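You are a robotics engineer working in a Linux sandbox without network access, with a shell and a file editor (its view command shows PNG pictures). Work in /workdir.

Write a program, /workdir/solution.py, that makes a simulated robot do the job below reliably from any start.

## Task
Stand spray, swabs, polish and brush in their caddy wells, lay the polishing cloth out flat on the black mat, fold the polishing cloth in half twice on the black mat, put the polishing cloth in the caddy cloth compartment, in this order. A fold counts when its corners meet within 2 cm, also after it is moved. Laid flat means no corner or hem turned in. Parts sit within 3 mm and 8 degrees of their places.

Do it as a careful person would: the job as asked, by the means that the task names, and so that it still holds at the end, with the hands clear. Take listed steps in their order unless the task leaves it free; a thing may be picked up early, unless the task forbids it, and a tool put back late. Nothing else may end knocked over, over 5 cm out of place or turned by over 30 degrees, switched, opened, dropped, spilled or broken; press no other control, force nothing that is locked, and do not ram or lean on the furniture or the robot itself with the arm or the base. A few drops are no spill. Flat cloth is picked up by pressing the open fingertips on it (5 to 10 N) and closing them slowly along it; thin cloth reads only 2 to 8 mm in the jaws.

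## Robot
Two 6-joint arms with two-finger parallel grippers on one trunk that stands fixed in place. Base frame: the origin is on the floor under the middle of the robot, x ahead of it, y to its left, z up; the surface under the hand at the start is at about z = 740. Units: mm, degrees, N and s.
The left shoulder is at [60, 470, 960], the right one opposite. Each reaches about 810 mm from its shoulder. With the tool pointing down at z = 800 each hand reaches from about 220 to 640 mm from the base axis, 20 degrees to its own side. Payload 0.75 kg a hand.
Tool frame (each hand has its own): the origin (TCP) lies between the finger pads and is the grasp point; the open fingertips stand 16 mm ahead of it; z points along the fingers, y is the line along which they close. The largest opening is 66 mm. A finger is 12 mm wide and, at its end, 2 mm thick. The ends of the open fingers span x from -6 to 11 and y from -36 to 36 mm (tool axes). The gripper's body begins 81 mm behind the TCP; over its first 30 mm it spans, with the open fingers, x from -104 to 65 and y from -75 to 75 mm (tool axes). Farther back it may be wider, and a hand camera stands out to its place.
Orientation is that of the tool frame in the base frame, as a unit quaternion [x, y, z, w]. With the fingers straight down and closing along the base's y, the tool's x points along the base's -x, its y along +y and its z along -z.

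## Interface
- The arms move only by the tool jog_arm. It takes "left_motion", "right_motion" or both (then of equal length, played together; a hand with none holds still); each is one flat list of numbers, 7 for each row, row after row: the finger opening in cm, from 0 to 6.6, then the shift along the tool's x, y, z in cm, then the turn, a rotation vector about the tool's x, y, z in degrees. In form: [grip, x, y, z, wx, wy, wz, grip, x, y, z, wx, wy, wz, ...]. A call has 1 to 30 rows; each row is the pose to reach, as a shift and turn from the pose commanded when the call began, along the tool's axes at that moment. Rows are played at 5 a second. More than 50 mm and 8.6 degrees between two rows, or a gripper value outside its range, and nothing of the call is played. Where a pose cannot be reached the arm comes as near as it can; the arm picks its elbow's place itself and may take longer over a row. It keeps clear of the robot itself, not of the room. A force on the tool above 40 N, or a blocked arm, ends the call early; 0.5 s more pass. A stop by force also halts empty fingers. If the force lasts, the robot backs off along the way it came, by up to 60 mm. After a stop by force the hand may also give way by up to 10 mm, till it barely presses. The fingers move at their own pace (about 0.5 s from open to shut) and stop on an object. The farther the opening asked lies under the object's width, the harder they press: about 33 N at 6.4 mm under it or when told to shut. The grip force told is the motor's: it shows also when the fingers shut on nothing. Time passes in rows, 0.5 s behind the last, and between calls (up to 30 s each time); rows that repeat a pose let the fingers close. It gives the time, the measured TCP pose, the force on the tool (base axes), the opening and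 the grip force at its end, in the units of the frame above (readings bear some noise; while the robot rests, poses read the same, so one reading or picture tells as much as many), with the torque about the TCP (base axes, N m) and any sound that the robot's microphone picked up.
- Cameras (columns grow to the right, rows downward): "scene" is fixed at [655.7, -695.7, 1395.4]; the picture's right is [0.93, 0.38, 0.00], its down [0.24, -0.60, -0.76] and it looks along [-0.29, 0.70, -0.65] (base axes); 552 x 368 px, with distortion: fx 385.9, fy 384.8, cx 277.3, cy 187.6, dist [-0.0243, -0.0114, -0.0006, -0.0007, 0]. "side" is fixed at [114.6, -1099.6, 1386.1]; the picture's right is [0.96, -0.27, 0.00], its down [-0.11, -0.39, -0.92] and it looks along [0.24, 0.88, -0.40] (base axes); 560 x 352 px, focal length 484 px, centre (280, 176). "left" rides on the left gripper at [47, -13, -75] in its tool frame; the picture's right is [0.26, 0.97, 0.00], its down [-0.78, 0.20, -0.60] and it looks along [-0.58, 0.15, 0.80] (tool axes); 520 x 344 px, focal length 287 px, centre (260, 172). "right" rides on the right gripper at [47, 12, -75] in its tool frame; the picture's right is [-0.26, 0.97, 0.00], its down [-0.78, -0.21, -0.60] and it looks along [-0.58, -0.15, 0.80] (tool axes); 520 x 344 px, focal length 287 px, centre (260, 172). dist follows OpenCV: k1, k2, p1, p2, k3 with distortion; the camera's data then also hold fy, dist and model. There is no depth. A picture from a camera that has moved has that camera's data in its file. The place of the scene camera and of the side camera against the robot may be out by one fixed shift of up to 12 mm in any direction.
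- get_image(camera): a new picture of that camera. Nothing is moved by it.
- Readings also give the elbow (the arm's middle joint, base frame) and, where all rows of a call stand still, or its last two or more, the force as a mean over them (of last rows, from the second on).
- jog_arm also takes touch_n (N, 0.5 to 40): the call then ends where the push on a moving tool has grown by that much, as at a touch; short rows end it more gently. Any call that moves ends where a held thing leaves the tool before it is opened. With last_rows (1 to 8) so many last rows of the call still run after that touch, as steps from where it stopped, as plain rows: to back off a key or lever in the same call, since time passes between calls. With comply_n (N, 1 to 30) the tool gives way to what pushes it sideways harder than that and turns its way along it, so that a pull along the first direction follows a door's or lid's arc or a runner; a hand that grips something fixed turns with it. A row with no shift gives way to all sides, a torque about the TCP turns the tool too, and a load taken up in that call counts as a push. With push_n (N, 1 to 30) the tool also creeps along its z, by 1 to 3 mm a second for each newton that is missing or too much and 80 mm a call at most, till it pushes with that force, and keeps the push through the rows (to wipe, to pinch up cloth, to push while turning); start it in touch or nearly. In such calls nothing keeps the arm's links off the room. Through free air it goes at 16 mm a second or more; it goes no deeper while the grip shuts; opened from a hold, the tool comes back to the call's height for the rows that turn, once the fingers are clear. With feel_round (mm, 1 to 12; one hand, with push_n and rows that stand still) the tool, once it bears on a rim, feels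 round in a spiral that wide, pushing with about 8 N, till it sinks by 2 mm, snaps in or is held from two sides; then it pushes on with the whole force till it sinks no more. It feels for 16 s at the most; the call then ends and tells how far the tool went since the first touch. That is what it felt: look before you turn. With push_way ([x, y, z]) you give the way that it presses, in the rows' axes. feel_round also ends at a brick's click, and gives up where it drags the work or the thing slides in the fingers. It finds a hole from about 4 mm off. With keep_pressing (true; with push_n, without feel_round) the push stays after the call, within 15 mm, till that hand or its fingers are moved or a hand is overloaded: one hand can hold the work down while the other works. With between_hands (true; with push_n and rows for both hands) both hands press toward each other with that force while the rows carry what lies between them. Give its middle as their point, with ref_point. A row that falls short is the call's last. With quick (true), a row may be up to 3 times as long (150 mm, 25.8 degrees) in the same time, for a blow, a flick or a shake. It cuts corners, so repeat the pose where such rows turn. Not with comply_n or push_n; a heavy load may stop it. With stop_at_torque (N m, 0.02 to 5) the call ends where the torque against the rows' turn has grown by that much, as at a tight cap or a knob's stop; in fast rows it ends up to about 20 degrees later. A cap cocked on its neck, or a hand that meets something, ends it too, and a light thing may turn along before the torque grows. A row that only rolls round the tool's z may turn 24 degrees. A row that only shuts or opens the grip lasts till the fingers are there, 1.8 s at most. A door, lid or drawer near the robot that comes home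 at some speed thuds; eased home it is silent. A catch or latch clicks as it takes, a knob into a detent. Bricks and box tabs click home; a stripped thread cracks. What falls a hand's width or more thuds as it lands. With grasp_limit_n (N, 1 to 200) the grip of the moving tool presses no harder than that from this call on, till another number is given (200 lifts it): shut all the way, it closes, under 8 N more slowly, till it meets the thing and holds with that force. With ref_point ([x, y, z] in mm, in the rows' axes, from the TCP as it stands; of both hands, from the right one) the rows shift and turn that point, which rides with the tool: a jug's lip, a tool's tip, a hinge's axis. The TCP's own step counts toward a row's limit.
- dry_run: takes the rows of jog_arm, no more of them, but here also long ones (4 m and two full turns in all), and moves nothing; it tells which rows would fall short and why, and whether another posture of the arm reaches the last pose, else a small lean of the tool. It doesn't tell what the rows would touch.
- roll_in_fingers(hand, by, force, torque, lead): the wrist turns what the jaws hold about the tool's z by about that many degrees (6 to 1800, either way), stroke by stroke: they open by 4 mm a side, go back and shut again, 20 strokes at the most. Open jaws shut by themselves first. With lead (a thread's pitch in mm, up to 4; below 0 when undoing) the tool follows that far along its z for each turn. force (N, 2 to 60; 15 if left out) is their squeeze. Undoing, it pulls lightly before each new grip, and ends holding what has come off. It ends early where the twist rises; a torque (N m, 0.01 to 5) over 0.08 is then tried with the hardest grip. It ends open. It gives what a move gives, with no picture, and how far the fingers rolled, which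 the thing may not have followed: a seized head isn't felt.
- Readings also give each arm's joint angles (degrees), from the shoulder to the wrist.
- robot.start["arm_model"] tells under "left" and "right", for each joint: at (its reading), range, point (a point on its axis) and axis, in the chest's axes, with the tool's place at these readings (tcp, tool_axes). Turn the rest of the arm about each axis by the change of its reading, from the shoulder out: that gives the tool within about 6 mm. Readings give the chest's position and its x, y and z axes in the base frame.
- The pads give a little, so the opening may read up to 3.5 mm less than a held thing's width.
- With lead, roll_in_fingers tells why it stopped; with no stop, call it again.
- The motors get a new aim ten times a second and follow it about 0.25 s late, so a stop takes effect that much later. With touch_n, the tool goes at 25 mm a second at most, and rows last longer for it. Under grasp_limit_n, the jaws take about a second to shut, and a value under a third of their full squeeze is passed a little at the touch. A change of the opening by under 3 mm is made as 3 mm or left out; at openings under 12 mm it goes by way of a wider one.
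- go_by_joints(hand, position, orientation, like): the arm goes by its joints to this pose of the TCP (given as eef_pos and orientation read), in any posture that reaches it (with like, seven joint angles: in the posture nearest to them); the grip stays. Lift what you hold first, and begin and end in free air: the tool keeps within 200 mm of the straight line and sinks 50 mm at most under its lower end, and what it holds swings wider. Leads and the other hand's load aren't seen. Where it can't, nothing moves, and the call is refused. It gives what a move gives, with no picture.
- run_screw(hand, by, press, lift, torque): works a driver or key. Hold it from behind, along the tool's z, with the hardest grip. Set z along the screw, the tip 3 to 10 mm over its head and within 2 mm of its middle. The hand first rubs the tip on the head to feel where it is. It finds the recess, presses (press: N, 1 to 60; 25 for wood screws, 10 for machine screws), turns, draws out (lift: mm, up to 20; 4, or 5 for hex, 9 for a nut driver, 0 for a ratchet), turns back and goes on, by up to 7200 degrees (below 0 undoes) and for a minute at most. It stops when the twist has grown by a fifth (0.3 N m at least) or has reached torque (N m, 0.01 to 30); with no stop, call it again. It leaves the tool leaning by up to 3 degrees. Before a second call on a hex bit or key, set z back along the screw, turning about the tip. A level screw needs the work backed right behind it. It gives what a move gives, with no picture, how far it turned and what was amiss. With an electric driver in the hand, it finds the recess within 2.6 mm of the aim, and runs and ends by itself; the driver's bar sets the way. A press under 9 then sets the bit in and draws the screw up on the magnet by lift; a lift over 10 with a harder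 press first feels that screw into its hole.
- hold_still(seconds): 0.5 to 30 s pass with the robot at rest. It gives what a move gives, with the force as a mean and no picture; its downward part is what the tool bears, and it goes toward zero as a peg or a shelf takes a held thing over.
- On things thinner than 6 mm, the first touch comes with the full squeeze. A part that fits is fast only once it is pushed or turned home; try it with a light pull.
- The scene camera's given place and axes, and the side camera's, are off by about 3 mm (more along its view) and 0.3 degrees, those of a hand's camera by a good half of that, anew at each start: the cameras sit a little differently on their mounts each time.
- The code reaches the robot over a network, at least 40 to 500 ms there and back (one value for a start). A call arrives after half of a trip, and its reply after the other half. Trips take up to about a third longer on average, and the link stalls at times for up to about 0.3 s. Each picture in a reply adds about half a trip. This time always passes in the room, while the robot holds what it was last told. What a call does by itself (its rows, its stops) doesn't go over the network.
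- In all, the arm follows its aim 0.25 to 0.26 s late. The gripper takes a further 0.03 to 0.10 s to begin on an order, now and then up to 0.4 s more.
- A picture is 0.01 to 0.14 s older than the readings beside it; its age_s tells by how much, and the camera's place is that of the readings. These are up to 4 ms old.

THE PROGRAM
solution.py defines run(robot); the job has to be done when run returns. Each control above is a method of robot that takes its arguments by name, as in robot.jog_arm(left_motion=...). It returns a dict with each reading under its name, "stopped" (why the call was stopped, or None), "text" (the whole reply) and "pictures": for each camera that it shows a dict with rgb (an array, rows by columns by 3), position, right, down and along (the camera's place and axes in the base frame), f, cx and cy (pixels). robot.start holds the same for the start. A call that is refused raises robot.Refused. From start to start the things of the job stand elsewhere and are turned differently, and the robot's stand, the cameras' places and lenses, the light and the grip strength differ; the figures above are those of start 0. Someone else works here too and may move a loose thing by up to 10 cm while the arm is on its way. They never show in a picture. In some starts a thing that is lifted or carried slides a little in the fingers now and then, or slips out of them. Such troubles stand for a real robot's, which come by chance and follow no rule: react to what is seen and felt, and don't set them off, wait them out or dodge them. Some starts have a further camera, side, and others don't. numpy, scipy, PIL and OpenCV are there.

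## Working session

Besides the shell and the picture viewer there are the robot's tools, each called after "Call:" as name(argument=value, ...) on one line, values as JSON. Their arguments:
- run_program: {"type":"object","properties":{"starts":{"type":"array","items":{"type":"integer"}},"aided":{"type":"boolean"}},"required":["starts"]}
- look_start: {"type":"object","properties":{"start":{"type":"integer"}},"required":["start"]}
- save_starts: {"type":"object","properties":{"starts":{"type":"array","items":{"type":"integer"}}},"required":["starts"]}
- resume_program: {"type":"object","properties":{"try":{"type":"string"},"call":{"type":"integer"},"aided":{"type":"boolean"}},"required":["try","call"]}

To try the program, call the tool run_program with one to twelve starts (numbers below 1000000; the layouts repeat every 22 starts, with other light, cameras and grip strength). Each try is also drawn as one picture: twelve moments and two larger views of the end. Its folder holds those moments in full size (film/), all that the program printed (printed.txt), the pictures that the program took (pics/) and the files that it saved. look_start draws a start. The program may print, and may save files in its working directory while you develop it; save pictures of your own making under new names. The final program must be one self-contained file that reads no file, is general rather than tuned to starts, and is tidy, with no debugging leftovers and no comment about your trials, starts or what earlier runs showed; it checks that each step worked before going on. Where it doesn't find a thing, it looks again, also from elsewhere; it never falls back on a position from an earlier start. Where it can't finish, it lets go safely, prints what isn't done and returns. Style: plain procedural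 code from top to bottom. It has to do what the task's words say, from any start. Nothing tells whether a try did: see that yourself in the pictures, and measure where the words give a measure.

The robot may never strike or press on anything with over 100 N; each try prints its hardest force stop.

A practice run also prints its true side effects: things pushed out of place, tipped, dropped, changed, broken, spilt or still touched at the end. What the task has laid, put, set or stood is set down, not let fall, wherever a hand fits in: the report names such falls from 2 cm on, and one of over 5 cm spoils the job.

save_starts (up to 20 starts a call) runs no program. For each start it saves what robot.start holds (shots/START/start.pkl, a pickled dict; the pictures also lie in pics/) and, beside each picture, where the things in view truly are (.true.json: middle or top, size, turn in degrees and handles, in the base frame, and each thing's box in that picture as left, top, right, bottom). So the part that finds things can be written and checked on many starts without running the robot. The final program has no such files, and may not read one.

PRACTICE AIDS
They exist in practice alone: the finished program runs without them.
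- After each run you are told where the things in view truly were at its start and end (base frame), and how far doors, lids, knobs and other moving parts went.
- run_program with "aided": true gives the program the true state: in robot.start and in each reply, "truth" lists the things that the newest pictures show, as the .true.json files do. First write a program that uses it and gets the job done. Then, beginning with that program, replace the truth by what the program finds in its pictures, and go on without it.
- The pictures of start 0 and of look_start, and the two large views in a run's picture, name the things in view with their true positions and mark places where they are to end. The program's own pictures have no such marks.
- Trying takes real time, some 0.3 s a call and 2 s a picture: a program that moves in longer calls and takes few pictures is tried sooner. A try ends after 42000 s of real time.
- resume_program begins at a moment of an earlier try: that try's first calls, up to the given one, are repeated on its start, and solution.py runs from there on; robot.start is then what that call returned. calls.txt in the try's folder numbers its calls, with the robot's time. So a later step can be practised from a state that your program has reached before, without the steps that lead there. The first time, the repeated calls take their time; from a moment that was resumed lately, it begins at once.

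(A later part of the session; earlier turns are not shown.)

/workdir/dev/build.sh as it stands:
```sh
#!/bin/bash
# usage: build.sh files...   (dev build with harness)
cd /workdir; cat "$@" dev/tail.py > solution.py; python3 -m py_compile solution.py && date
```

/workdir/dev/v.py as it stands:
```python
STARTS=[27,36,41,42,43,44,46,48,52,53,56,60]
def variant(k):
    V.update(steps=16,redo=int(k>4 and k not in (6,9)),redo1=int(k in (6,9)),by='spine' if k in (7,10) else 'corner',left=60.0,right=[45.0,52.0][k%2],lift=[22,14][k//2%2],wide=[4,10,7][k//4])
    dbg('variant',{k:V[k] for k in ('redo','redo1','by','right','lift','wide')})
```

```bash
cd /workdir && X='hold' python dev/sum.py runs/035_start{44,46,48,52,53,56,60} | grep -v -E "^ [0-9]+ (-|pull) " | sed -E 's/ o[01]\.[0-9]+//; s/TRY tent [^;]*;//' | cut -c1-200
```

```text
== 035_start44 {redo=1,redo1=0,by=corner,right=52.0,lift=22,wide=10} real 4750 
 298 spread s0.95 296x298 S268,290,279,296 d10,7,4,11 h3 D278,265,290,297,407,392 top14 |
 337 draw s0.99 304x302 S288,284,291,294 d10,4,3,6 h4 D288,288,284,295,416,401 top10 |
 378 iron s1.00 304x303 S293,294,295,293 d4,3,2,0 h3 D294,290,295,293,409,420 top7 | shut [2.2,2.2];
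 421 fold1 s0.51 154x304 S144,300,145,299 d2,3,5,3 h2 D4,5,296,298,295,299 top10 (4,147,1)(-1,-149,4)(-5,-148,1)(2,150,1) |  shut [4.0,4.0] D2,5,247,248,247,248 top37;
 484 fold2 s0.27 159x154 S154,147,153,145 d3,3,4,4 h2 D8,6,10,3,11,6 top16 (-7,1,2)(1,2,8)(4,-2,4)(1,-1,2) | shut [2.8];
 530 unfold s0.37 301x177 S263,28,300,173 d2,27,5,26 h16 D126,238,215,168,52,290 top31 | shut [2.8,3.7]; hold 0 0.14 236 0 ['c2:0','c1:11'];
 580 turn s0.80 257x298 S232,268,240,294 d6,25,1,4 h10 D294,239,209,210,363,311 top31 | shut [1.6,1.9]; hold 0 1.10 295 0 ['c3:1','c0:3'];
 630 spread s0.95 293x300 S279,280,279,293 d8,12,4,5 h6 D293,265,261,278,405,367 top29 |
 669 draw s0.99 300x304 S273,283,294,293 d8,21,3,5 h4 D292,267,274,290,416,376 top29 | shut [3.7,2.8]; hold 0 9 295 34 ['',''];
 725 spread s0.70 217x305 S180,289,201,294 d4,19,4,16 h5 D293,268,185,199,360,316 top29 | shut [1.6,1.6]; hold 0 0.14 280 0 ['c1:14','c2:7'];
 776 turn s0.97 295x303 S266,290,277,298 d5,25,4,5 h5 D297,260,260,275,407,362 top17 | shut [1.9,1.9]; hold 0 0.17 280 0 ['c3:19','c0:1'];
 826 turn s0.85 265x301 S252,292,226,264 d28,5,30,6 h4 D279,261,203,197,374,294 top24 | shut [2.5,3.7]; hold 0 0.04 258 0 ['c2:3',''];
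 877 turn s0.78 246x303 S220,295,238,299 d7,5,0,4 h7 D292,278,169,184,344,326 top21 | LOSTl; shut [2.5,3.4]; hold 0 0.90 295 0 ['','c0:23'];
 928 spread s0.83 261x305 S257,292,237,295 d4,5,3,0 h7 D288,284,227,207,371,347 top26 |
== 035_start46 {redo=0,redo1=1,by=corner,right=45.0,lift=14,wide=10} real 4143 
 298 spread s0.96 293x302 S276,291,281,297 d10,6,3,1 h5 D280,274,289,296,412,394 top12 |
 336 draw s0.99 303x301 S289,285,293,295 d10,3,3,2 h4 D292,287,285,296,417,404 top10 |
 374 draw s0.99 302x301 S289,285,293,295 d10,3,3,3 h4 D292,286,286,295,416,404 top9 |
 405 iron s0.96 296x310 S290,295,291,289 d3,1,0,2 h4 D290,287,294,291,401,421 top6 | shut [2.4,2.4]; OOR;
 449 fold1 s0.50 151x307 S142,304,139,296 d1,7,7,1 h4 D8,6,296,296,290,302 top11 (2,145,3)(1,-151,2)(0,-145,1)(-3,152,1) | shut [2.2,4.0]; hold 12 0.08 295 25 ['',''];
 503 spread s0.36 124x315 S76,298,121,301 d4,3,2,9 h8 D48,17,296,298,312,281 top31 | shut [1.8,0.0]; hold 1 0.28 295 0 ['c2:5','c3:3'];
 534 turn s0.35 119x315 S81,297,118,297 d1,4,7,9 h8 D46,18,296,296,313,279 top29 | shut [7.2,6.4]; hold 0 0.49 295 25 ['',''];
 588 spread s0.30 114x317 S14,297,112,310 d22,7,3,17 h10 D47,21,296,298,315,278 top35 | LOSTr; shut [2.0,5.0]; hold 0 0.23 280 0 ['c1:6','c3:3'];
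 640 turn s0.28 149x289 S66,266,143,288 d12,1,4,8 h26 D124,44,280,285,287,260 top36 | shut [6.2,7.4]; hold 0 0.44 295 25 ['c0:21',''];
 694 spread s0.34 137x322 S155,250,71,307 d14,11,1,31 h27 D75,159,252,294,330,188 top31 | shut [2.2,2.4]; hold 1 0.07 192 0 ['c1:4','c3:9'];
 740 turn s0.38 210x271 S116,225,174,246 d69,93,78,13 h70 D205,97,278,128,185,198 top47 | LOSTr; LOSTl; shut [3.8,2.8]; hold 0 0.19 295 25 ['',''];
 796 spread s0.53 199x320 S117,300,193,309 d2,5,5,1 h22 D178,89,272,298,361,223 top31 | shut [2.0,1.8]; hold 11 0.07 170 0 ['c3:4','c0:24'];
 843 turn s0.60 325x204 S290,187,259,197 d5,6,4,39 h21 D173,196,255,291,365,289 top29 | shut [2.4,7.0]; hold 0 0.19 280 0 ['c2:4','c3:16'];
 889 turn s0.82 263x301 S219,293,250,293 d4,8,11,6 h7 D180,218,290,265,347,334 top25 |
== 035_start48 {redo=1,redo1=0,by=spine,right=52.0,lift=14,wide=10} real 4401 
 302 spread s0.96 296x298 S269,288,285,295 d10,6,4,7 h6 D284,267,287,296,407,396 top13 |
 330 draw s0.98 303x301 S288,279,293,295 d11,4,2,5 h6 D292,286,279,295,414,402 top12 |
 361 iron s0.98 306x301 S289,297,294,292 d4,1,2,1 h8 D293,288,296,293,406,422 top7 |
 394 iron s1.01 303x301 S297,296,296,298 d3,1,2,2 h6 D295,295,297,298,420,418 top7 | shut [1.6,2.1];
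 439 fold1 s0.51 153x306 S145,300,148,303 d2,3,3,1 h1 D2,7,297,299,300,296 top12 (3,149,2)(0,-148,6)(-4,-150,1)(1,149,1) |  shut [3.0,9.0] D1,5,253,255,255,253 top31;
 489 miss s0.51 155x296 S148,291,149,292 d2,3,4,2 h3 D2,6,288,291,291,288 top14 |  shut [3.2,4.4] D2,5,245,247,248,244 top32;
 551 fold2 s0.27 157x155 S151,147,154,145 d4,4,4,3 h2 D4,7,10,6,10,7 top17 (-5,2,2)(2,0,10)(4,-3,4)(-1,1,3) | shut [3.2];
 597 unfold s0.43 141x304 S81,295,123,301 d8,48,7,2 h6 D38,18,265,283,249,300 top22 | LOSTl; shut [2.1,2.8]; hold 0 0.48 295 25 ['c3:2','c1:2'];
 652 spread s0.41 186x307 S71,295,83,303 d110,5,34,25 h40 D226,19,234,291,241,299 top31 | shut [2.3,1.6]; hold 1 0.08 214 0 ['c0:1',''];
 703 turn s0.90 297x288 S288,252,275,282 d8,7,3,12 h8 D250,284,288,275,394,382 top21 | shut [2.5,2.3]; hold 2 0.20 280 0 ['c2:6','c1:4'];
 748 turn s0.87 273x299 S245,297,270,292 d5,8,1,3 h8 D289,282,229,240,376,363 top21 |
 776 draw s0.86 278x296 S256,288,272,292 d6,1,3,3 h13 D290,274,230,240,374,360 top16 | shut [2.3,1.6]; hold 0 9 293 60 ['',''];
 835 spread s0.56 170x307 S151,296,163,295 d8,7,4,11 h4 D291,287,152,161,339,318 top25 | shut [2.3,2.5]; hold 1 0.23 295 0 ['c1:12','c2:2'];
 886 turn s0.94 287x303 S274,281,276,288 d6,15,4,7 h8 D289,280,263,277,402,383 top14 | LOSTr; shut [2.3,2.3]; hold 0 1.24 295 0 ['c3:2','c0:3'];
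== 035_start52 {redo=1,redo1=0,by=corner,right=45.0,lift=22,wide=7} real 4472 
 304 spread s0.79 240x303 S227,290,235,299 d2,6,3,2 h3 D224,216,290,296,374,359 top10 | shut [2.5,2.8]; hold 1 0.25 295 0 ['c1:6','c0:5'];
 355 turn s0.88 263x307 S252,296,254,297 d5,6,3,4 h5 D256,252,296,296,397,383 top26 |
 394 draw s0.99 297x303 S291,288,290,298 d4,5,4,3 h7 D290,291,287,297,416,409 top11 |
 435 iron s0.96 295x307 S287,294,289,291 d2,1,2,1 h5 D287,286,295,292,400,421 top7 |
 477 iron s0.99 298x302 S291,293,293,298 d3,0,2,1 h3 D292,290,297,298,415,418 top7 | shut [2.2,2.2];
 522 fold1 s0.50 150x304 S139,299,144,298 d2,3,6,2 h3 D1,2,298,298,298,299 top12 (5,149,2)(-3,-150,3)(-5,-149,1)(3,150,1) |  shut [3.4,4.1] D2,3,245,248,247,246 top43;
 587 fold2 s0.27 160x155 S146,149,155,146 d3,5,4,6 h1 D10,6,7,5,7,6 top17 (-5,2,2)(-2,-2,7)(2,3,5)(4,-2,5) | shut [2.9];
 633 unfold s0.40 341x139 S295,52,338,110 d18,10,25,27 h9 D151,136,203,223,74,354 top33 | shut [2.7,3.1]; hold 0 0.17 280 0 ['','c3:1'];
 683 turn s0.60 278x269 S133,282,274,234 d24,8,14,5 h8 D178,212,159,273,166,337 top24 | LOSTr; shut [2.0,2.2]; hold 0 0.24 295 25 ['c3:5','c2:1'];
 738 spread s0.74 248x297 S201,289,243,289 d3,6,5,11 h17 D242,201,291,288,357,372 top28 | shut [2.8,2.2]; hold 1 0.16 295 25 ['c3:5','c2:1'];
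 792 spread s0.73 227x304 S217,294,207,286 d10,6,4,2 h5 D203,205,294,288,363,348 top22 | LOSTr; shut [2.2,2.1]; hold 1 0.16 280 0 ['c1:21','c0:5'];
 844 turn s0.86 261x303 S250,295,249,296 d6,5,3,5 h7 D251,253,296,297,389,389 top21 |
 883 draw s0.98 297x303 S291,289,291,299 d3,5,3,3 h17 D291,291,291,297,415,413 top13 |
 921 draw s0.97 297x303 S291,286,289,300 d4,4,3,4 h21 D290,292,286,297,412,412 top14 | shut [2.5,2.5]; hold 0 9 295 20 ['c3:17','c2:21'];
== 035_start53 {redo=0,redo1=1,by=corner,right=52.0,lift=22,wide=7} real 4325 
 298 spread s0.95 296x302 S284,295,260,296 d12,5,4,11 h7 D259,280,291,295,413,383 top17 |
 336 draw s0.98 303x302 S291,282,289,296 d8,2,2,8 h5 D289,286,282,294,414,400 top11 |
 377 iron s0.99 308x301 S296,297,295,295 d4,2,1,1 h4 D294,290,296,294,408,422 top7 | shut [2.4,2.0]; OOR;
 421 fold1 s0.50 151x305 S144,298,144,297 d1,5,7,2 h2 D8,12,296,298,295,300 top12 (3,147,1)(4,-150,11)(-3,-148,1)(-4,151,1) | shut [2.2,1.7]; hold 0 9 295 0 ['c1:13','c0:7'];
 472 turn s0.43 145x303 S117,291,142,257 d6,11,19,0 h14 D21,141,289,159,151,298 top46 | shut [2.6,1.7]; hold 0 0.37 295 25 ['',''];
 526 spread s0.42 129x314 S125,295,110,300 d6,3,4,5 h8 D19,42,293,295,279,310 top27 | shut [1.7,0.0]; hold 1 0.24 295 0 ['c2:10','c3:5'];
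 558 turn s0.42 132x315 S130,296,101,299 d8,3,6,8 h8 D21,46,291,295,275,312 top29 | shut [3.1,3.1]; hold 0 0.53 295 0 ['',''];
 608 spread s0.46 152x314 S151,289,108,300 d5,2,7,0 h11 D37,85,279,288,251,316 top34 | shut [1.9,1.9]; hold 1 0.26 295 0 ['c2:10','c3:3'];
 659 turn s0.88 271x302 S249,286,268,295 d12,3,7,5 h8 D266,248,292,284,393,379 top20 |
 688 draw s0.93 295x302 S277,275,290,296 d13,4,6,6 h25 D288,278,293,270,405,393 top25 | shut [4.4,1.7]; hold 0 9 295 26 ['c0:23','c1:12'];
 743 spread s0.77 240x303 S237,291,214,292 d5,6,9,2 h6 D212,237,289,288,363,368 top24 | shut [2.0,2.2]; hold 1 0.14 295 0 ['c2:12','c3:4'];
 794 turn s0.84 261x303 S236,297,250,294 d15,1,3,5 h8 D250,237,292,287,383,375 top24 |
 823 draw s0.90 295x301 S250,277,289,294 d14,1,12,7 h19 D289,251,293,277,394,390 top25 | shut [2.0,2.4]; hold 0 9 295 60 ['',''];
 882 spread s0.54 167x304 S141,295,160,293 d5,4,6,11 h2 D160,142,289,292,330,325 top20 | shut [1.9,1.9]; hold 1 0.27 295 0 ['c2:11','c3:4'];
== 035_start56 {redo=1,redo1=0,by=spine,right=45.0,lift=14,wide=7} real 4884 
 305 spread s0.71 227x313 S220,290,194,298 d3,6,5,3 h6 D189,206,292,290,374,328 top17 | shut [2.7,2.4]; hold 0 0.22 280 0 ['c1:12','c0:6'];
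 356 turn s0.90 279x305 S271,290,268,298 d6,3,0,3 h14 D267,271,290,298,406,391 top23 |
 395 draw s0.91 296x301 S293,281,274,297 d7,7,1,3 h30 D277,289,278,297,409,398 top25 | shut [2.7,2.4]; hold 0 9 295 32 ['',''];
 450 spread s0.74 224x305 S220,296,204,290 d8,2,7,4 h2 D202,216,296,290,368,351 top22 | LOSTr; shut [2.2,2.8]; hold 1 0.28 295 0 ['c1:7','c0:5'];
 502 turn s0.90 274x305 S270,294,266,298 d4,4,5,2 h13 D264,271,293,298,401,396 top21 |
 531 draw s0.90 296x304 S293,287,264,297 d5,8,6,3 h24 D262,290,285,298,402,401 top25 | shut [2.7,2.1]; hold 0 9 295 53 ['',''];
 589 spread s0.59 177x305 S166,299,168,295 d9,2,6,4 h2 D167,164,297,295,341,337 top23 | shut [2.7,2.4]; hold 1 0.23 295 0 ['c1:5','c0:4'];
 640 turn s0.89 276x306 S263,303,260,298 d4,4,3,3 h11 D259,272,292,298,396,398 top21 |
 679 draw s0.89 297x303 S295,283,258,299 d6,9,5,3 h24 D257,292,282,298,398,399 top25 | shut [2.5,2.5]; hold 0 9 295 60 ['',''];
 738 spread s0.54 166x306 S139,298,164,298 d5,3,4,7 h4 D162,138,296,297,331,334 top14 | shut [2.7,2.5]; hold 1 0.24 295 0 ['c1:4','c0:4'];
 789 turn s0.89 273x305 S258,293,269,299 d5,4,1,5 h11 D268,257,291,299,400,390 top21 |
 818 draw s0.89 282x303 S266,283,276,299 d5,2,1,4 h20 D276,265,285,299,403,392 top25 | shut [2.5,2.2]; hold 0 9 295 48 ['',''];
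 876 spread s0.60 179x306 S160,298,174,299 d9,2,5,5 h2 D173,161,296,297,340,340 top15 | shut [2.7,3.9]; hold 1 0.33 295 0 ['c1:4','c0:4'];
 927 turn s0.92 277x306 S269,292,273,298 d4,3,2,4 h9 D271,270,292,299,402,399 top20 |
== 035_start60 {redo=1,redo1=0,by=corner,right=52.0,lift=14,wide=7} real 5150 
 305 spread s0.92 287x303 S270,290,257,296 d12,9,4,11 h7 D255,269,290,296,407,379 top21 |
 344 draw s0.99 305x300 S288,286,288,295 d9,5,2,7 h4 D287,287,287,296,417,401 top9 |
 385 iron s0.99 304x301 S287,295,295,295 d5,3,2,0 h3 D295,288,297,294,408,422 top6 | shut [1.6,1.6];
 430 fold1 s0.50 149x303 S139,296,144,300 d1,7,3,2 h3 D3,6,295,298,297,296 top12 (5,148,3)(-1,-148,1)(-7,-149,1)(3,149,1) |  shut [3.2,3.8] D3,5,248,248,249,248 top28;
 495 fold2 s0.27 156x160 S135,154,150,142 d16,5,6,4 h2 D6,2,13,9,14,7 top18 (-6,6,2)(3,-4,5)(3,-6,3)(0,3,3) | shut [8.6];
 542 unfold s0.36 137x330 S27,314,112,289 d10,28,20,41 h7 D116,222,233,111,27,323 top35 | shut [1.6,1.9]; hold 0 0.20 280 0 ['','c3:3'];
 593 turn s0.50 214x337 S248,328,96,214 d14,14,10,16 h13 D207,272,236,104,103,323 top24 | shut [2.9,2.2]; hold 0 0.12 295 25 ['','c0:2'];
 648 spread s0.33 200x247 S200,246,88,239 d0,4,6,2 h35 D237,199,203,123,113,259 top37 | shut [6.1,2.2]; hold 0 0.06 258 0 ['c3:15','c0:5'];
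 694 turn s0.44 221x278 S217,260,48,281 d13,12,1,66 h25 D226,154,169,91,136,205 top38 | shut [3.5,2.6]; hold 0 0.10 295 25 ['','c1:23'];
 747 spread s0.42 197x304 S207,198,112,287 d8,1,5,25 h12 D221,261,208,77,192,225 top41 | LOSTl; shut [3.5,1.9]; hold 0 0.09 280 0 ['c0:5',''];
 799 turn s0.52 256x270 S253,232,100,267 d22,20,3,3 h15 D246,253,255,29,226,282 top30 | shut [3.2,1.6]; hold 0 0.19 295 25 ['','c1:3'];
 853 spread s0.48 239x261 S232,228,62,287 d24,9,102,1 h8 D189,263,233,46,144,297 top41 | LOSTl; shut [4.2,1.9]; hold 2 0.07 236 0 ['c0:4',''];
 905 turn s0.76 288x291 S282,279,154,228 d9,16,35,66 h11 D182,261,284,144,307,279 top32 | shut [1.9,2.2]; hold 0 0.20 280 0 ['c1:2','c0:3'];
 951 turn s0.84 260x300 S221,297,249,288 d25,4,8,3 h4 D198,222,267,278,366,319 top30 |
```

```bash
cd /workdir
python dev/orth2.py view/a.png 4 190 1.0 035_41:339,398 035_42:306 035_56:305,356,395,450 035_53:472 035_44:530,580,630,669 2>&1 | tail -3
```

```text
(no output)
```

View /workdir/view/a.png

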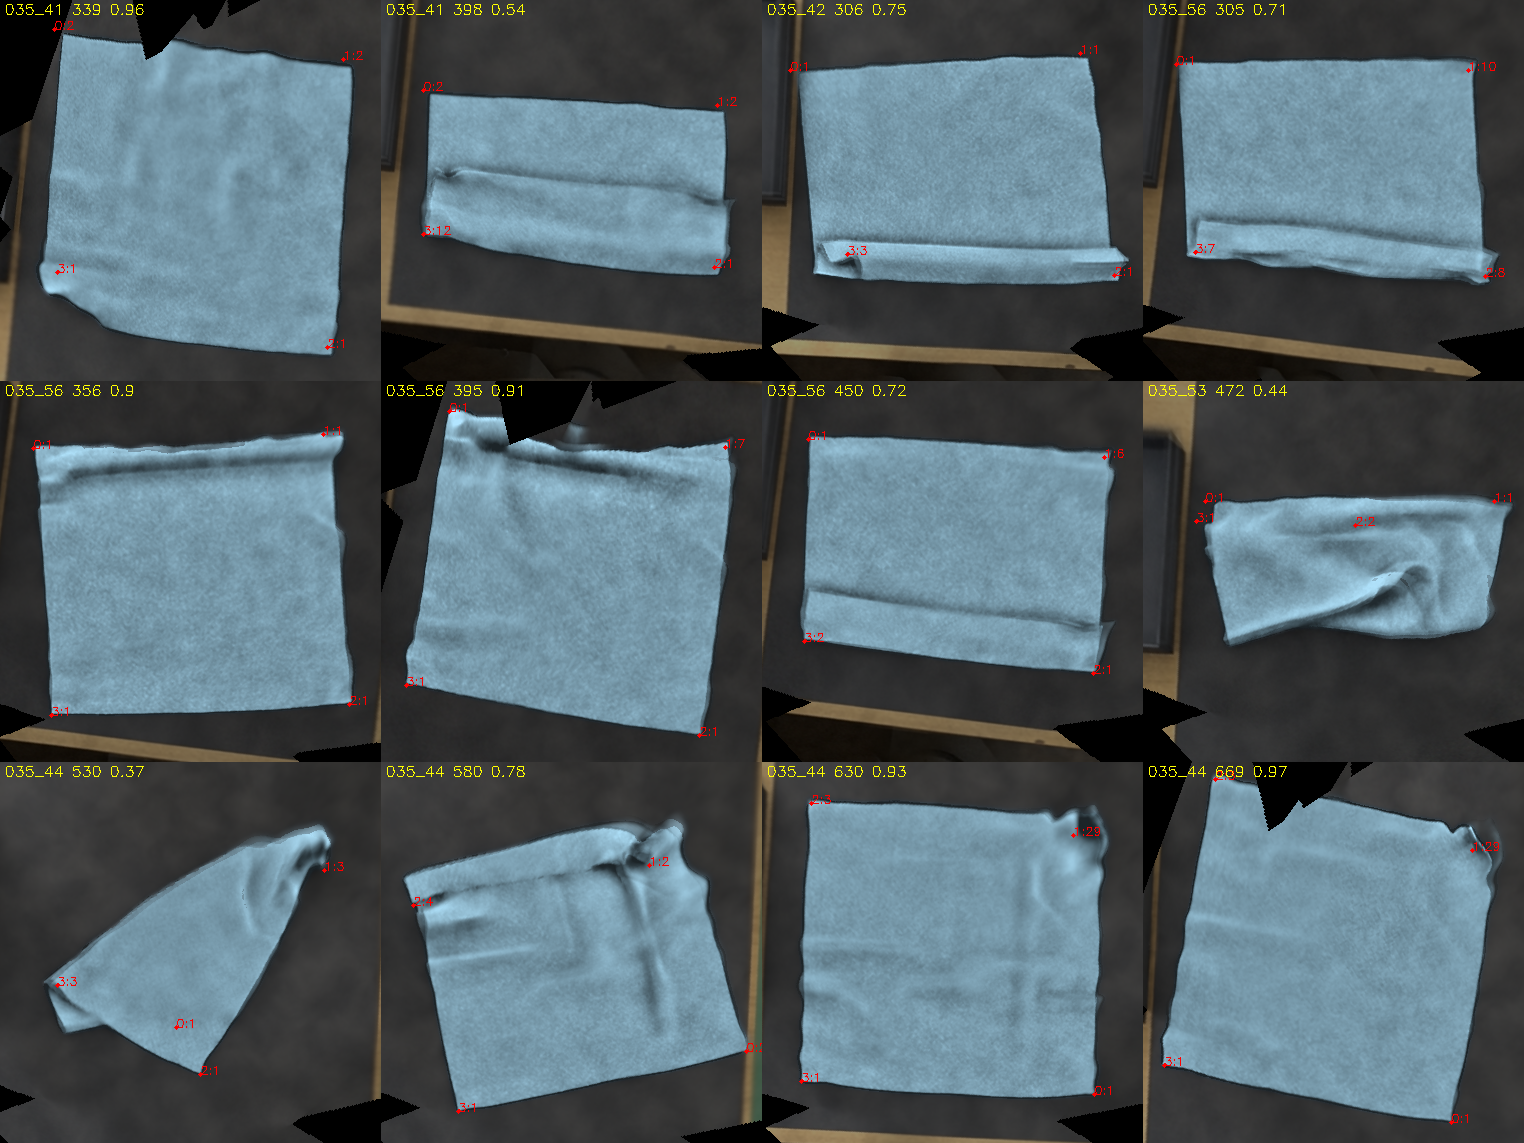

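```bash
cd /workdir && wc -l src/*.py dev/common.py dev/v.py dev/tail.py && cat dev/b.sh && cat src/d_cloth.py
```

```text
  590 src/a_core.py
  368 src/b_bottles.py
  255 src/c_hands.py
  137 src/c_see.py
  386 src/d_cloth.py
   26 src/z_main.py
   24 dev/common.py
    4 dev/v.py
   44 dev/tail.py
 1834 total
cd /workdir; dev/build.sh src/a_core.py src/b_bottles.py src/c_see.py src/c_hands.py src/d_cloth.py src/z_main.py dev/common.py ${1:-dev/v.py}


# ---------------------------------------------------------------- spreading the cloth

# distance from the end, height and roll of the hands while they lay down what hangs from them
SPREAD_PATH = ((360, 285, 0), (265, 230, 0), (75, 45, 0), (0, 28, 0))
HALF_PATH = ((205, 160, 0), (145, 125, 0.2), (35, 25, 0.4), (0, 18, 0.6))
QUARTER_PATH = ((190, 155, 0.7), (145, 115, 0.7), (90, 68, 0.7), (35, 25, 0.5), (0, 18, 0.5))
HEM, INSET, ALONG_HEM = 5.0, 23.0, 8.0
ASKEW, BACKWARDS = 0.52, 3.17


def on_mat(x, y):
    """The place x behind the nearest line of the mat on which the hands work, and y left of its middle."""
    return from_frame(frame("mat"), (max(20 - MAT_HALF[0], 242 - frame("mat")[0]) + x, y))


def best_y():
    """How far left of the mat's middle both hands work best, with the fingers clear of the caddy."""
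    return np.clip(-40 - frame("mat")[1], -25, 10)


def within_reach(hand, xy):
    outward = xy - SHOULDER[hand][:2]
    return xy - unit(outward) * max(norm(outward) - 565, 0)


def lies_on_mat(cloth):
    return (np.abs(to_frame(frame("mat"), cloth.edge)) < MAT_HALF + 4).all()


def hem_end(corner, sign):
    """A corner as the end of the hem that leaves it anticlockwise (1) or clockwise (-1).

    Gives the point, and the headings along that hem and across it.
    """
    return corner.point, corner.bisector - sign * np.pi / 4, corner.bisector + sign * np.pi / 4


def pinch_place(point, along, across):
    """Where to pinch beside the end of a hem, and the yaws that close across the hem."""
    return point + ALONG_HEM * direction(along) + INSET * direction(across), [along, along + np.pi]


def pull(cloth, corner, end):
    """Draws a corner over the mat to the place end; tells whether a hand could reach it."""
    for hand, sign in product(("right", "left"), (1, -1)):
        goal = within_reach(hand, end)
        turn = np.clip(0.7 * wrap(frame("mat")[2] - 0.9 - corner.bisector), -0.8, 0.8)
        grips = best_grips({hand: grip_options(hand, *pinch_place(*hem_end(corner, sign)), turn, goal)})
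        if grips:
            if pinch(cloth, grips, 35.0, 45, thickest=9):
                ends = {hand: (goal, grips[hand][1] + turn, 0.0)}
                carry([(between(grips, ends, share), 25, 0) for share in (0.3, 0.6, 1)], None, 100)
                smooth_out(ends, hem_end(corner, sign)[2] + turn)
            return True
    return False


def spread(cloth, hold):
    """Lifts the cloth at two places and lays it out on the mat; tells whether the hands could reach them.

    A hem that faces the robot stays on its side. Otherwise the hands go away from the robot, so that the
    corners that hang lowest come to lie where they are best reached.
    """
    yaw = frame("mat")[2] + (0 if hold.facing else 0.15)
    middle = on_mat(25, best_y()) if hold.facing else on_mat(max(275, 545 - on_mat(0, 0)[0]), best_y() + 20)
    for hands in (HANDS,) if hold.facing else (HANDS[::-1], HANDS):
        places, options, turns, corners = dict(zip(hands, hold.places)), {}, {}, {}
        if abs(wrap(heading(places["left"][0] - places["right"][0]) - np.pi / 2)) > 1.75:
            continue
        for hand in HANDS:
            point, along, across = places[hand]
            corners[hand] = middle + SIGN[hand] * hold.length / 2 * direction(yaw + np.pi / 2)
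            turns[hand] = wrap(yaw - SIGN[hand] * np.pi / 2 - along)
            options[hand] = grip_options(hand, *pinch_place(point, along, across), turns[hand], corners[hand])
            options[hand] += [(cost + 0.4, grip) for cost, grip in
                              grip_options(hand, *pinch_place(point, across, along), turns[hand], corners[hand])
                              if not hold.facing]
        grips = best_grips(options)
        if grips:
            S.held = [grip[0] for grip in grips.values()]
            if pinch(cloth, grips, 35.0, 45, thickest=9):
                ends = {hand: (from_frame(np.r_[corners[hand], turns[hand]], xy - places[hand][0]), start + turns[hand], 0)
                        for hand, (xy, start, _) in grips.items()}
                level = best_grips({hand: grip_options(hand, xy, [end]) for hand, (xy, end, _) in ends.items()})
                way = yaw if hold.facing else yaw + np.pi
                drag_lay(grips, level or ends, way, [(distance, height + hold.flap * (distance < 100), roll)
                                                     for distance, height, roll in SPREAD_PATH])
                if level:
                    smooth_out(level, way, hold.flap)
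                else:
                    let_go(ends, yaw, roll=0.0)
                S.held = list(corners.values())
            return True
    return False


def find_holds(cloth, corners):
    """Pairs of places at which two hands might lift the cloth, each with its promise of laying it flat.

    Best are both ends of a hem, then a corner and a place along its hem, then any two tips far apart.
    """
    holds, count = [], len(cloth.edge)
    for a, b in permutations(corners, 2):
        arc, chord, places = (b.index - a.index) % count, norm(a.point - b.point), [hem_end(a, 1), hem_end(b, -1)]
        hem = np.exp(-((arc - SIDE + 8) / 40) ** 2) * ramp(chord, 130, 245) ** 2 * ramp(chord, SIDE + 20, SIDE + 8)
        holds += [(weight * hem * a.quality * b.quality, places, SIDE - 3, facing)
                  for facing, weight in ((True, 1.6), (False, 0.6))]
        if arc < count / 2 and chord > 180:
            holds.append((0.02 * (chord / SIDE) ** 2 * (0.5 + a.quality + b.quality), places, min(chord - 15, 345), False))
    for corner, sign, arc in product(corners, (1, -1), range(280, 160, -22)):
        run = cloth.edge[(corner.index + sign * np.arange(arc)) % count]
        along = heading(run[-30] - run[-1])
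        place = (run[-1], along, along - sign * np.pi / 2)
        innermost = pinch_place(*place)[0] + 16 * direction(place[2])
        if cv2.pointPolygonTest(cloth.edge.astype(np.float32), tuple(innermost), True) > 4:
            score = 0.25 * corner.quality * (arc / 280) ** 2 * ramp(norm(run[-1] - run[0]) / arc, 0.88, 0.97)
            holds.append((score, [hem_end(corner, sign), place][::sign], arc, False))
    return [SimpleNamespace(score=score, places=places, length=length, facing=facing, flap=25 * (facing and score < 0.5))
            for score, places, length, facing in sorted(holds, key=lambda hold: -hold[0]) if score > 0.001]


def side_hold(box, side, facing, flap=0.0):
    """A hold this far inside the ends of the outline's near (0) or far (2) side."""
    first, last = box.corners[side - 1], box.corners[side]
    along = heading(last - first)
    inward = flap * direction(along + np.pi / 2)
    places = [(first + inward, along, along + np.pi / 2), (last + inward, along + np.pi, along + np.pi / 2)]
    return SimpleNamespace(score=9, places=places, length=min(norm(last - first), SIDE) - 3, facing=facing, flap=flap)


def open_up(cloth, known_holds, history, dice):
    """Takes one step with a cloth that does not lie flat; returns its name.

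    The places that were held last count for less, as they did not lead to a flat cloth.
    """
    corners = find_corners(cloth)
    for corner in corners:
        fresh = min([ramp(norm(corner.point - xy), 40, 100) for xy in S.held], default=1)
        corner.quality = (corner.quality + 0.05) * (0.3 + 0.7 * fresh) * dice.uniform(0.8, 1)
    corners.sort(key=lambda corner: -corner.quality)
    S.held = []
    dbg("corners", [(c.point, round(c.quality, 2), true_corner(c.point)) for c in corners if c.quality > 0.1 or true_corner(c.point)])
    for corner in [] if history else corners:
        end = on_mat(55, min(to_frame(frame("mat"), corner.point)[1] + 140, 120))
        if corner.quality > 0.1 and unit(cloth.middle - corner.point)[0] > 0.65 and pull(cloth, corner, end):
            return "pull"
    for rank, hold in enumerate(known_holds + find_holds(cloth, corners)):
        labels = [true_corner(place[0]) for place in hold.places]
        if spread(cloth, hold):
            dbg("hold", rank, hold.score, int(hold.length), int(hold.flap), labels)
            return "spread" if hold.facing else "turn"
    if any(pull(cloth, corner, on_mat(100, 0) + 0.3 * (corner.point - cloth.middle)) for corner in corners):
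        return "pull"
    raise Unfinished("the cloth lies out of reach")


def draw_flat(cloth, box):
    """Draws the cloth away by its far corners, which unrolls the near hem; tells whether there was room for it."""
    _, right, left, _ = box.corners
    along = unit(left - right)
    away = np.array([along[1], -along[0]])
    depth, side = to_frame(np.r_[(left + right) / 2, heading(away)], cloth.edge).T
    near = (depth < -SIDE / 2) & (cloth.inward @ away > 0.6)
    distance = np.clip(2 * (SIDE + depth[near].max()) + 20, 40, 110) if near.any() else 110
    x, y = to_frame(frame("mat"), (left + right) / 2)
    x = min(x + distance, MAT_HALF[0] - 70)
    distance = x - to_frame(frame("mat"), (left + right) / 2)[0]
    y += np.clip(best_y() - y, -distance / 3, distance / 3)
    yaw = heading(away) + np.clip(wrap(frame("mat")[2] - heading(away)), -distance / 600, distance / 600)
    goal, now = np.r_[from_frame(frame("mat"), (x, y)), yaw], np.r_[(left + right) / 2, heading(away)]
    grips, shifts = {}, {}
    for hand, back in product(HANDS, range(110, 10, -8)):
        place = np.array([-back, SIGN[hand] * (norm(left - right) / 2 - 14)])
        start, end = from_frame(now, place), from_frame(goal, place + [0, SIGN[hand] * (SIDE - norm(left - right)) / 2])
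        options = grip_options(hand, end, [heading(end - SHOULDER[hand][:2])])
        if options and options[0][1][2] < 0.65 and reachable(hand, *tip_pose((start, *options[0][1][1:]))):
            grips[hand], shifts[hand] = (start, *options[0][1][1:]), end - start
    dbg("draw_flat", distance, {hand: (to_frame(now, grips[hand][0]), shifts[hand]) for hand in grips})
    if distance < 25 or len(grips) < 2:
        return False
    goals = hover(cloth, grips, 0.0, 60)
    if goals:
        touch_down(goals, 4.0)
        move({hand: [(aim(hand)[0] + at(shifts[hand], 0), aim(hand)[1])] for hand in HANDS}, 30)
        rise({hand: (p + at(shifts[hand], 0), axes) for hand, (p, axes) in goals.items()}, 28, 20)
        S.held = [xy + distance * away for xy in S.held]
    return True


def iron(cloth, box, stretch):
    """Presses on the ends of the shorter diagonal and draws them apart.

    With stretch this takes out the creases between them; without, it only pulls the cloth square.
    """
    diagonals = norm(box.tips[:2] - box.tips[2:])
    right = diagonals.argmin()
    out = unit(box.tips[right + 2] - box.tips[right])
    places = {"left": box.tips[right + 2] - 9 * out, "right": box.tips[right] + 9 * out}
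    grips = best_grips({hand: [(cost, (xy, *grip[1:])) for cost, grip in
                               grip_options(hand, xy + 20 * SIGN[hand] * out, [heading(xy - SHOULDER[hand][:2])])]
                        for hand, xy in places.items()})
    goals = grips and hover(cloth, grips, 0.0, 60)
    if goals:
        touch_down(goals, 8.0 if stretch else 4.0)
        ways = {hand: SIGN[hand] * at(out, 0) for hand in HANDS}
        distance = 22 if stretch else np.ptp(diagonals) / 4 + 1.5
        if stretch:
            move({hand: [(aim(hand)[0] + distance * ways[hand], aim(hand)[1])] for hand in HANDS}, 12)
        else:
            slide({hand: (pose(hand)[0] + distance * ways[hand], None) for hand in HANDS}, ways)
        S.reading = S.robot.hold_still(seconds=2)
        dbg("ironed", right, mism())
        rise({hand: (p + distance * ways[hand], axes) for hand, (p, axes) in goals.items()}, 28, 20)
    return bool(grips)


def is_flat(cloth, box, slack):
    """No corner or hem is turned in, and no side falls short by more than slack."""
    return (cloth.share > 0.94 and box.hollow < 10 and box.dents.max() < 12 and box.sides.min() > SIDE - slack
            and lies_on_mat(cloth))


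def flatten(cloth, box, history):
    """Takes one step with a cloth that lies nearly flat; returns its name, or None if none is of use."""
    recent = history[max([k for k, step in enumerate(history) if step not in ("draw", "iron")], default=0):]
    far_side_whole = box.sides[1] > SIDE - 28 and box.dents[1:3].max() < 12
    near_side_whole = box.sides[::2].min() > SIDE - 18 and max(box.hollow, *box.dents[::3]) < 9 and lies_on_mat(cloth)
    if cloth.share > 0.8 and far_side_whole and not near_side_whole and recent.count("draw") < 2:
        if draw_flat(cloth, box):
            return "draw"
    diagonals, ironed = norm(box.tips[:2] - box.tips[2:]), recent.count("iron")
    slack = box.sides.min() < SIDE - 14 or (not ironed and diagonals.min() < SIDE * np.sqrt(2) - 12)
    needed = slack or np.ptp(diagonals) > 10
    if cloth.share > 0.92 and box.dents.max() < 14 and needed and ironed < 3 and iron(cloth, box, slack and ironed < 2):
        return "iron"
    return None


# ---------------------------------------------------------------- folding and stowing the cloth

def line_grips(line, insets, end, across_end, stretch=0.0):
    """Grips at the ends of a fold's line (left end first), and the same grips with the line's middle at end."""
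    across = heading(line[0] - line[1])
    turn = wrap(across_end - across)
    places = {hand: xy - SIGN[hand] * inset * direction(across) for hand, xy, inset in zip(HANDS, line, insets)}
    span = norm(places["left"] - places["right"]) + stretch
    ends = {hand: end + SIGN[hand] * span / 2 * direction(across_end) for hand in HANDS}
    grips = best_grips({hand: grip_options(hand, places[hand], [across, across + np.pi], turn, ends[hand])
                        for hand in HANDS}, 24.0)
    return grips, grips and {hand: (ends[hand], yaw + turn, lean * (hand == "left"))
                             for hand, (_, yaw, lean) in grips.items()}


def fold_first(cloth, box):
    """The spine is laid askew, so that both hands reach the ends of the next fold's line."""
    near_right, far_right, far_left, near_left = box.corners
    way = frame("mat")[2] - ASKEW
    creased = np.sign(np.mean([(xy - cloth.middle) @ direction(box.yaw) for xy in S.held] or [0]))
    line = [(near + far) / 2 + creased * 0.35 * np.clip(296 - side, 0, 12) * unit(far - near)
            for near, far, side in ((near_left, far_left, box.sides[2]), (near_right, far_right, box.sides[0]))]
    dbg("line", creased, box.sides)
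    end = on_mat(np.clip(410 - on_mat(0, 0)[0], 135, 150), np.clip(-50 - frame("mat")[1], -24, -12)) - SIDE / 4 * direction(way)
    grips, ends = line_grips(line, (HEM, HEM), end, way + np.pi / 2)
    if grips and pinch(cloth, grips, 34.0, 170):
        drag_lay(grips, ends, way, HALF_PATH)
        let_go(ends, way, roll=0.6)
        S.held = [grip[0] for grip in ends.values()]
    return bool(grips)


def fold_second(cloth, box):
    """The left hand takes the spine and the right hand both layers of the open edge; returns the step's name."""
    near_right, far_right, far_left, near_left = box.corners
    spine, hem = (near_left + near_right) / 2, (far_left + far_right) / 2 + unit(far_left - far_right)
    end = on_mat(max(150, 400 - on_mat(0, 0)[0]), np.clip(-45 - frame("mat")[1], -60, 80))
    grips, ends = line_grips([spine, hem], (HEM, 11.0), end, BACKWARDS - np.pi / 2, V["wide"])
    if not grips:
        return None
    if not pinch_both_layers(cloth, grips):
        return "miss"
    dbg("half", [grip_width(hand) for hand in HANDS], snap("left") and "", mism())
    drag_lay(grips, ends, BACKWARDS, QUARTER_PATH)
    snap("left"); snap("right")
    let_go(ends, BACKWARDS, roll=0.5)
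    S.held = [grip[0] for grip in ends.values()]
    return "fold2"


def unfold(cloth, box):
    """Hangs a badly folded quarter up by its top corner and lays it out across the mat."""
    if V["by"] == "corner":
        place, across = pinch_place(box.corners[2], box.yaw + np.pi, box.yaw - np.pi / 2), box.yaw - np.pi / 2
    else:
        place, across = pinch_place(box.corners[1], box.yaw + np.pi / 2, box.yaw + np.pi), box.yaw + np.pi
    way = frame("mat")[2] + 2.35
    end, turn = within_reach("right", on_mat(300, best_y() - 150)), 0.0
    grips = best_grips({"right": grip_options("right", *place, turn, end)})
    if grips and pinch(cloth, grips, 35.0, 100, 5.0, 9):
        ends = {"right": (end, grips["right"][1] + turn, 0.0)}
        drag_lay(grips, ends, way, ((400, 395, 0), (340, 340, 0), (45, 45, 0), (0, 28, 0)))
        smooth_out(ends, way)
        S.held = []
    return bool(grips)


def trail(points, towards):
    """The headings that a cloth takes up while it is drawn along these points."""
    headings = [towards]
    for step in np.diff(points, axis=0):
        headings.append(headings[-1] + norm(step) / 140 * np.sin(heading(step) - headings[-1]))
    return np.array(headings)


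def stow(cloth, box):
    """Takes the folded cloth by its closed corner and draws it over the wall into the compartment."""
    closed, _, loose, _ = box.corners
    towards, final = heading(closed - loose), frame("caddy")[2] + np.pi / 4
    inner, force, height = 30.0, 4.0, 42.0
    opening, inward = inner + 10, -direction(towards)
    xy = closed + (inner - opening / 2) * inward
    start = closed + inner * inward
    end = from_frame(frame("caddy"), COMPARTMENT + [78, 84] - 0.5 * inner)
    routes = []
    for x, y in product(range(-150, -20, 10), range(-160, -20, 20)):
        via = from_frame(frame("caddy"), (x, y))
        points = np.r_[np.linspace(start, via, 9), np.linspace(via, end, 9)[1:]]
        headings = trail(points, towards)
        routes.append((300 * abs(headings[-1] - final) + norm(via - start) + norm(end - via), points, headings))
    _, points, headings = min(routes, key=lambda route: route[0])
    dbg("route", to_frame(frame("caddy"), points[[0, 8, 16]]).ravel(), np.degrees(headings[[0, 8, 16]] - final))
    grips = best_grips({"left": grip_options("left", xy, [towards - np.pi / 2], final - towards, end)})
    if grips and pinch(cloth, grips, opening, 100, force, 9, at(inward, 0)):
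        _, yaw, lean = grips["left"]
        ends = {"left": (end, yaw + final - towards, 0.0)}
        carry([({"left": (point, yaw + now - towards, lean * max(1 - k / 6, 0))}, height, 0.4 * ramp(k, 8, 13))
               for k, (point, now) in enumerate(zip(points, headings))], final, 60)
        dbg("lay", grip_width("left"), mism())
        let_go(ends, final, 16, 0.4)
    return bool(grips)


def is_half(cloth, box):
    return 0.44 < cloth.share < 0.56 and box.depth < 158 and 280 < box.width < 318


def is_quarter(cloth, box):
    return 0.235 < cloth.share < 0.29 and max(box.depth, box.width) < 166 and box.dents.max() < 16


def in_compartment(cloth):
    return (np.abs(to_frame(frame("caddy"), cloth.edge) - COMPARTMENT) < CADDY_HALF[0] + 4).all()


def fold_and_stow_cloth():
    """Looks at the cloth, takes the step that its shape calls for, and looks again."""
    folds, history, dice, S.held = 0, [], np.random.default_rng(0), []
    for _ in range(V["steps"]):
        park(*HANDS)
        loosen("caddy", 3, 0.02)
        cloth = see_cloth()
        if not cloth:
            raise Unfinished("the cloth was not found")
        folds = min(folds, 0 if cloth.share > 0.7 else 1 if cloth.share > 0.4 else 2)
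        box = fit_box(cloth, (frame("mat")[2], frame("mat")[2] - ASKEW, BACKWARDS)[folds])
        report(history, cloth, box); checkpoint(str(len(history)), history=history, folds=folds)
        if folds == 2 and in_compartment(cloth):
            return
        if step := flatten(cloth, box, history):
            folds = 0
        elif is_flat(cloth, box, 19) and fold_first(cloth, box):
            folds, step = 1, "fold1"
        elif folds and is_half(cloth, box) and history.count("fold1") > V["redo1"] and (step := fold_second(cloth, box)):
            folds = 2
        elif folds == 2 and is_quarter(cloth, box) and history.count("fold2") > V["redo"] and stow(cloth, box):
            step = "stow"
        elif folds == 2 and unfold(cloth, box):
            folds, step = 0, "unfold"
        else:
            holds = [side_hold(box, 2, False)] if folds == 1 else []
            if history[-1:] == ["draw"] and cloth.share > 0.85 and box.width > SIDE - 10:
                holds = [side_hold(box, 0, True, np.clip(2 * (SIDE - box.sides[::2].min()) - 15, 20, 60))]
            folds, step = 0, open_up(cloth, holds, history, dice)
        history.append(step)
    raise Unfinished("the cloth is not folded and stowed")
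```

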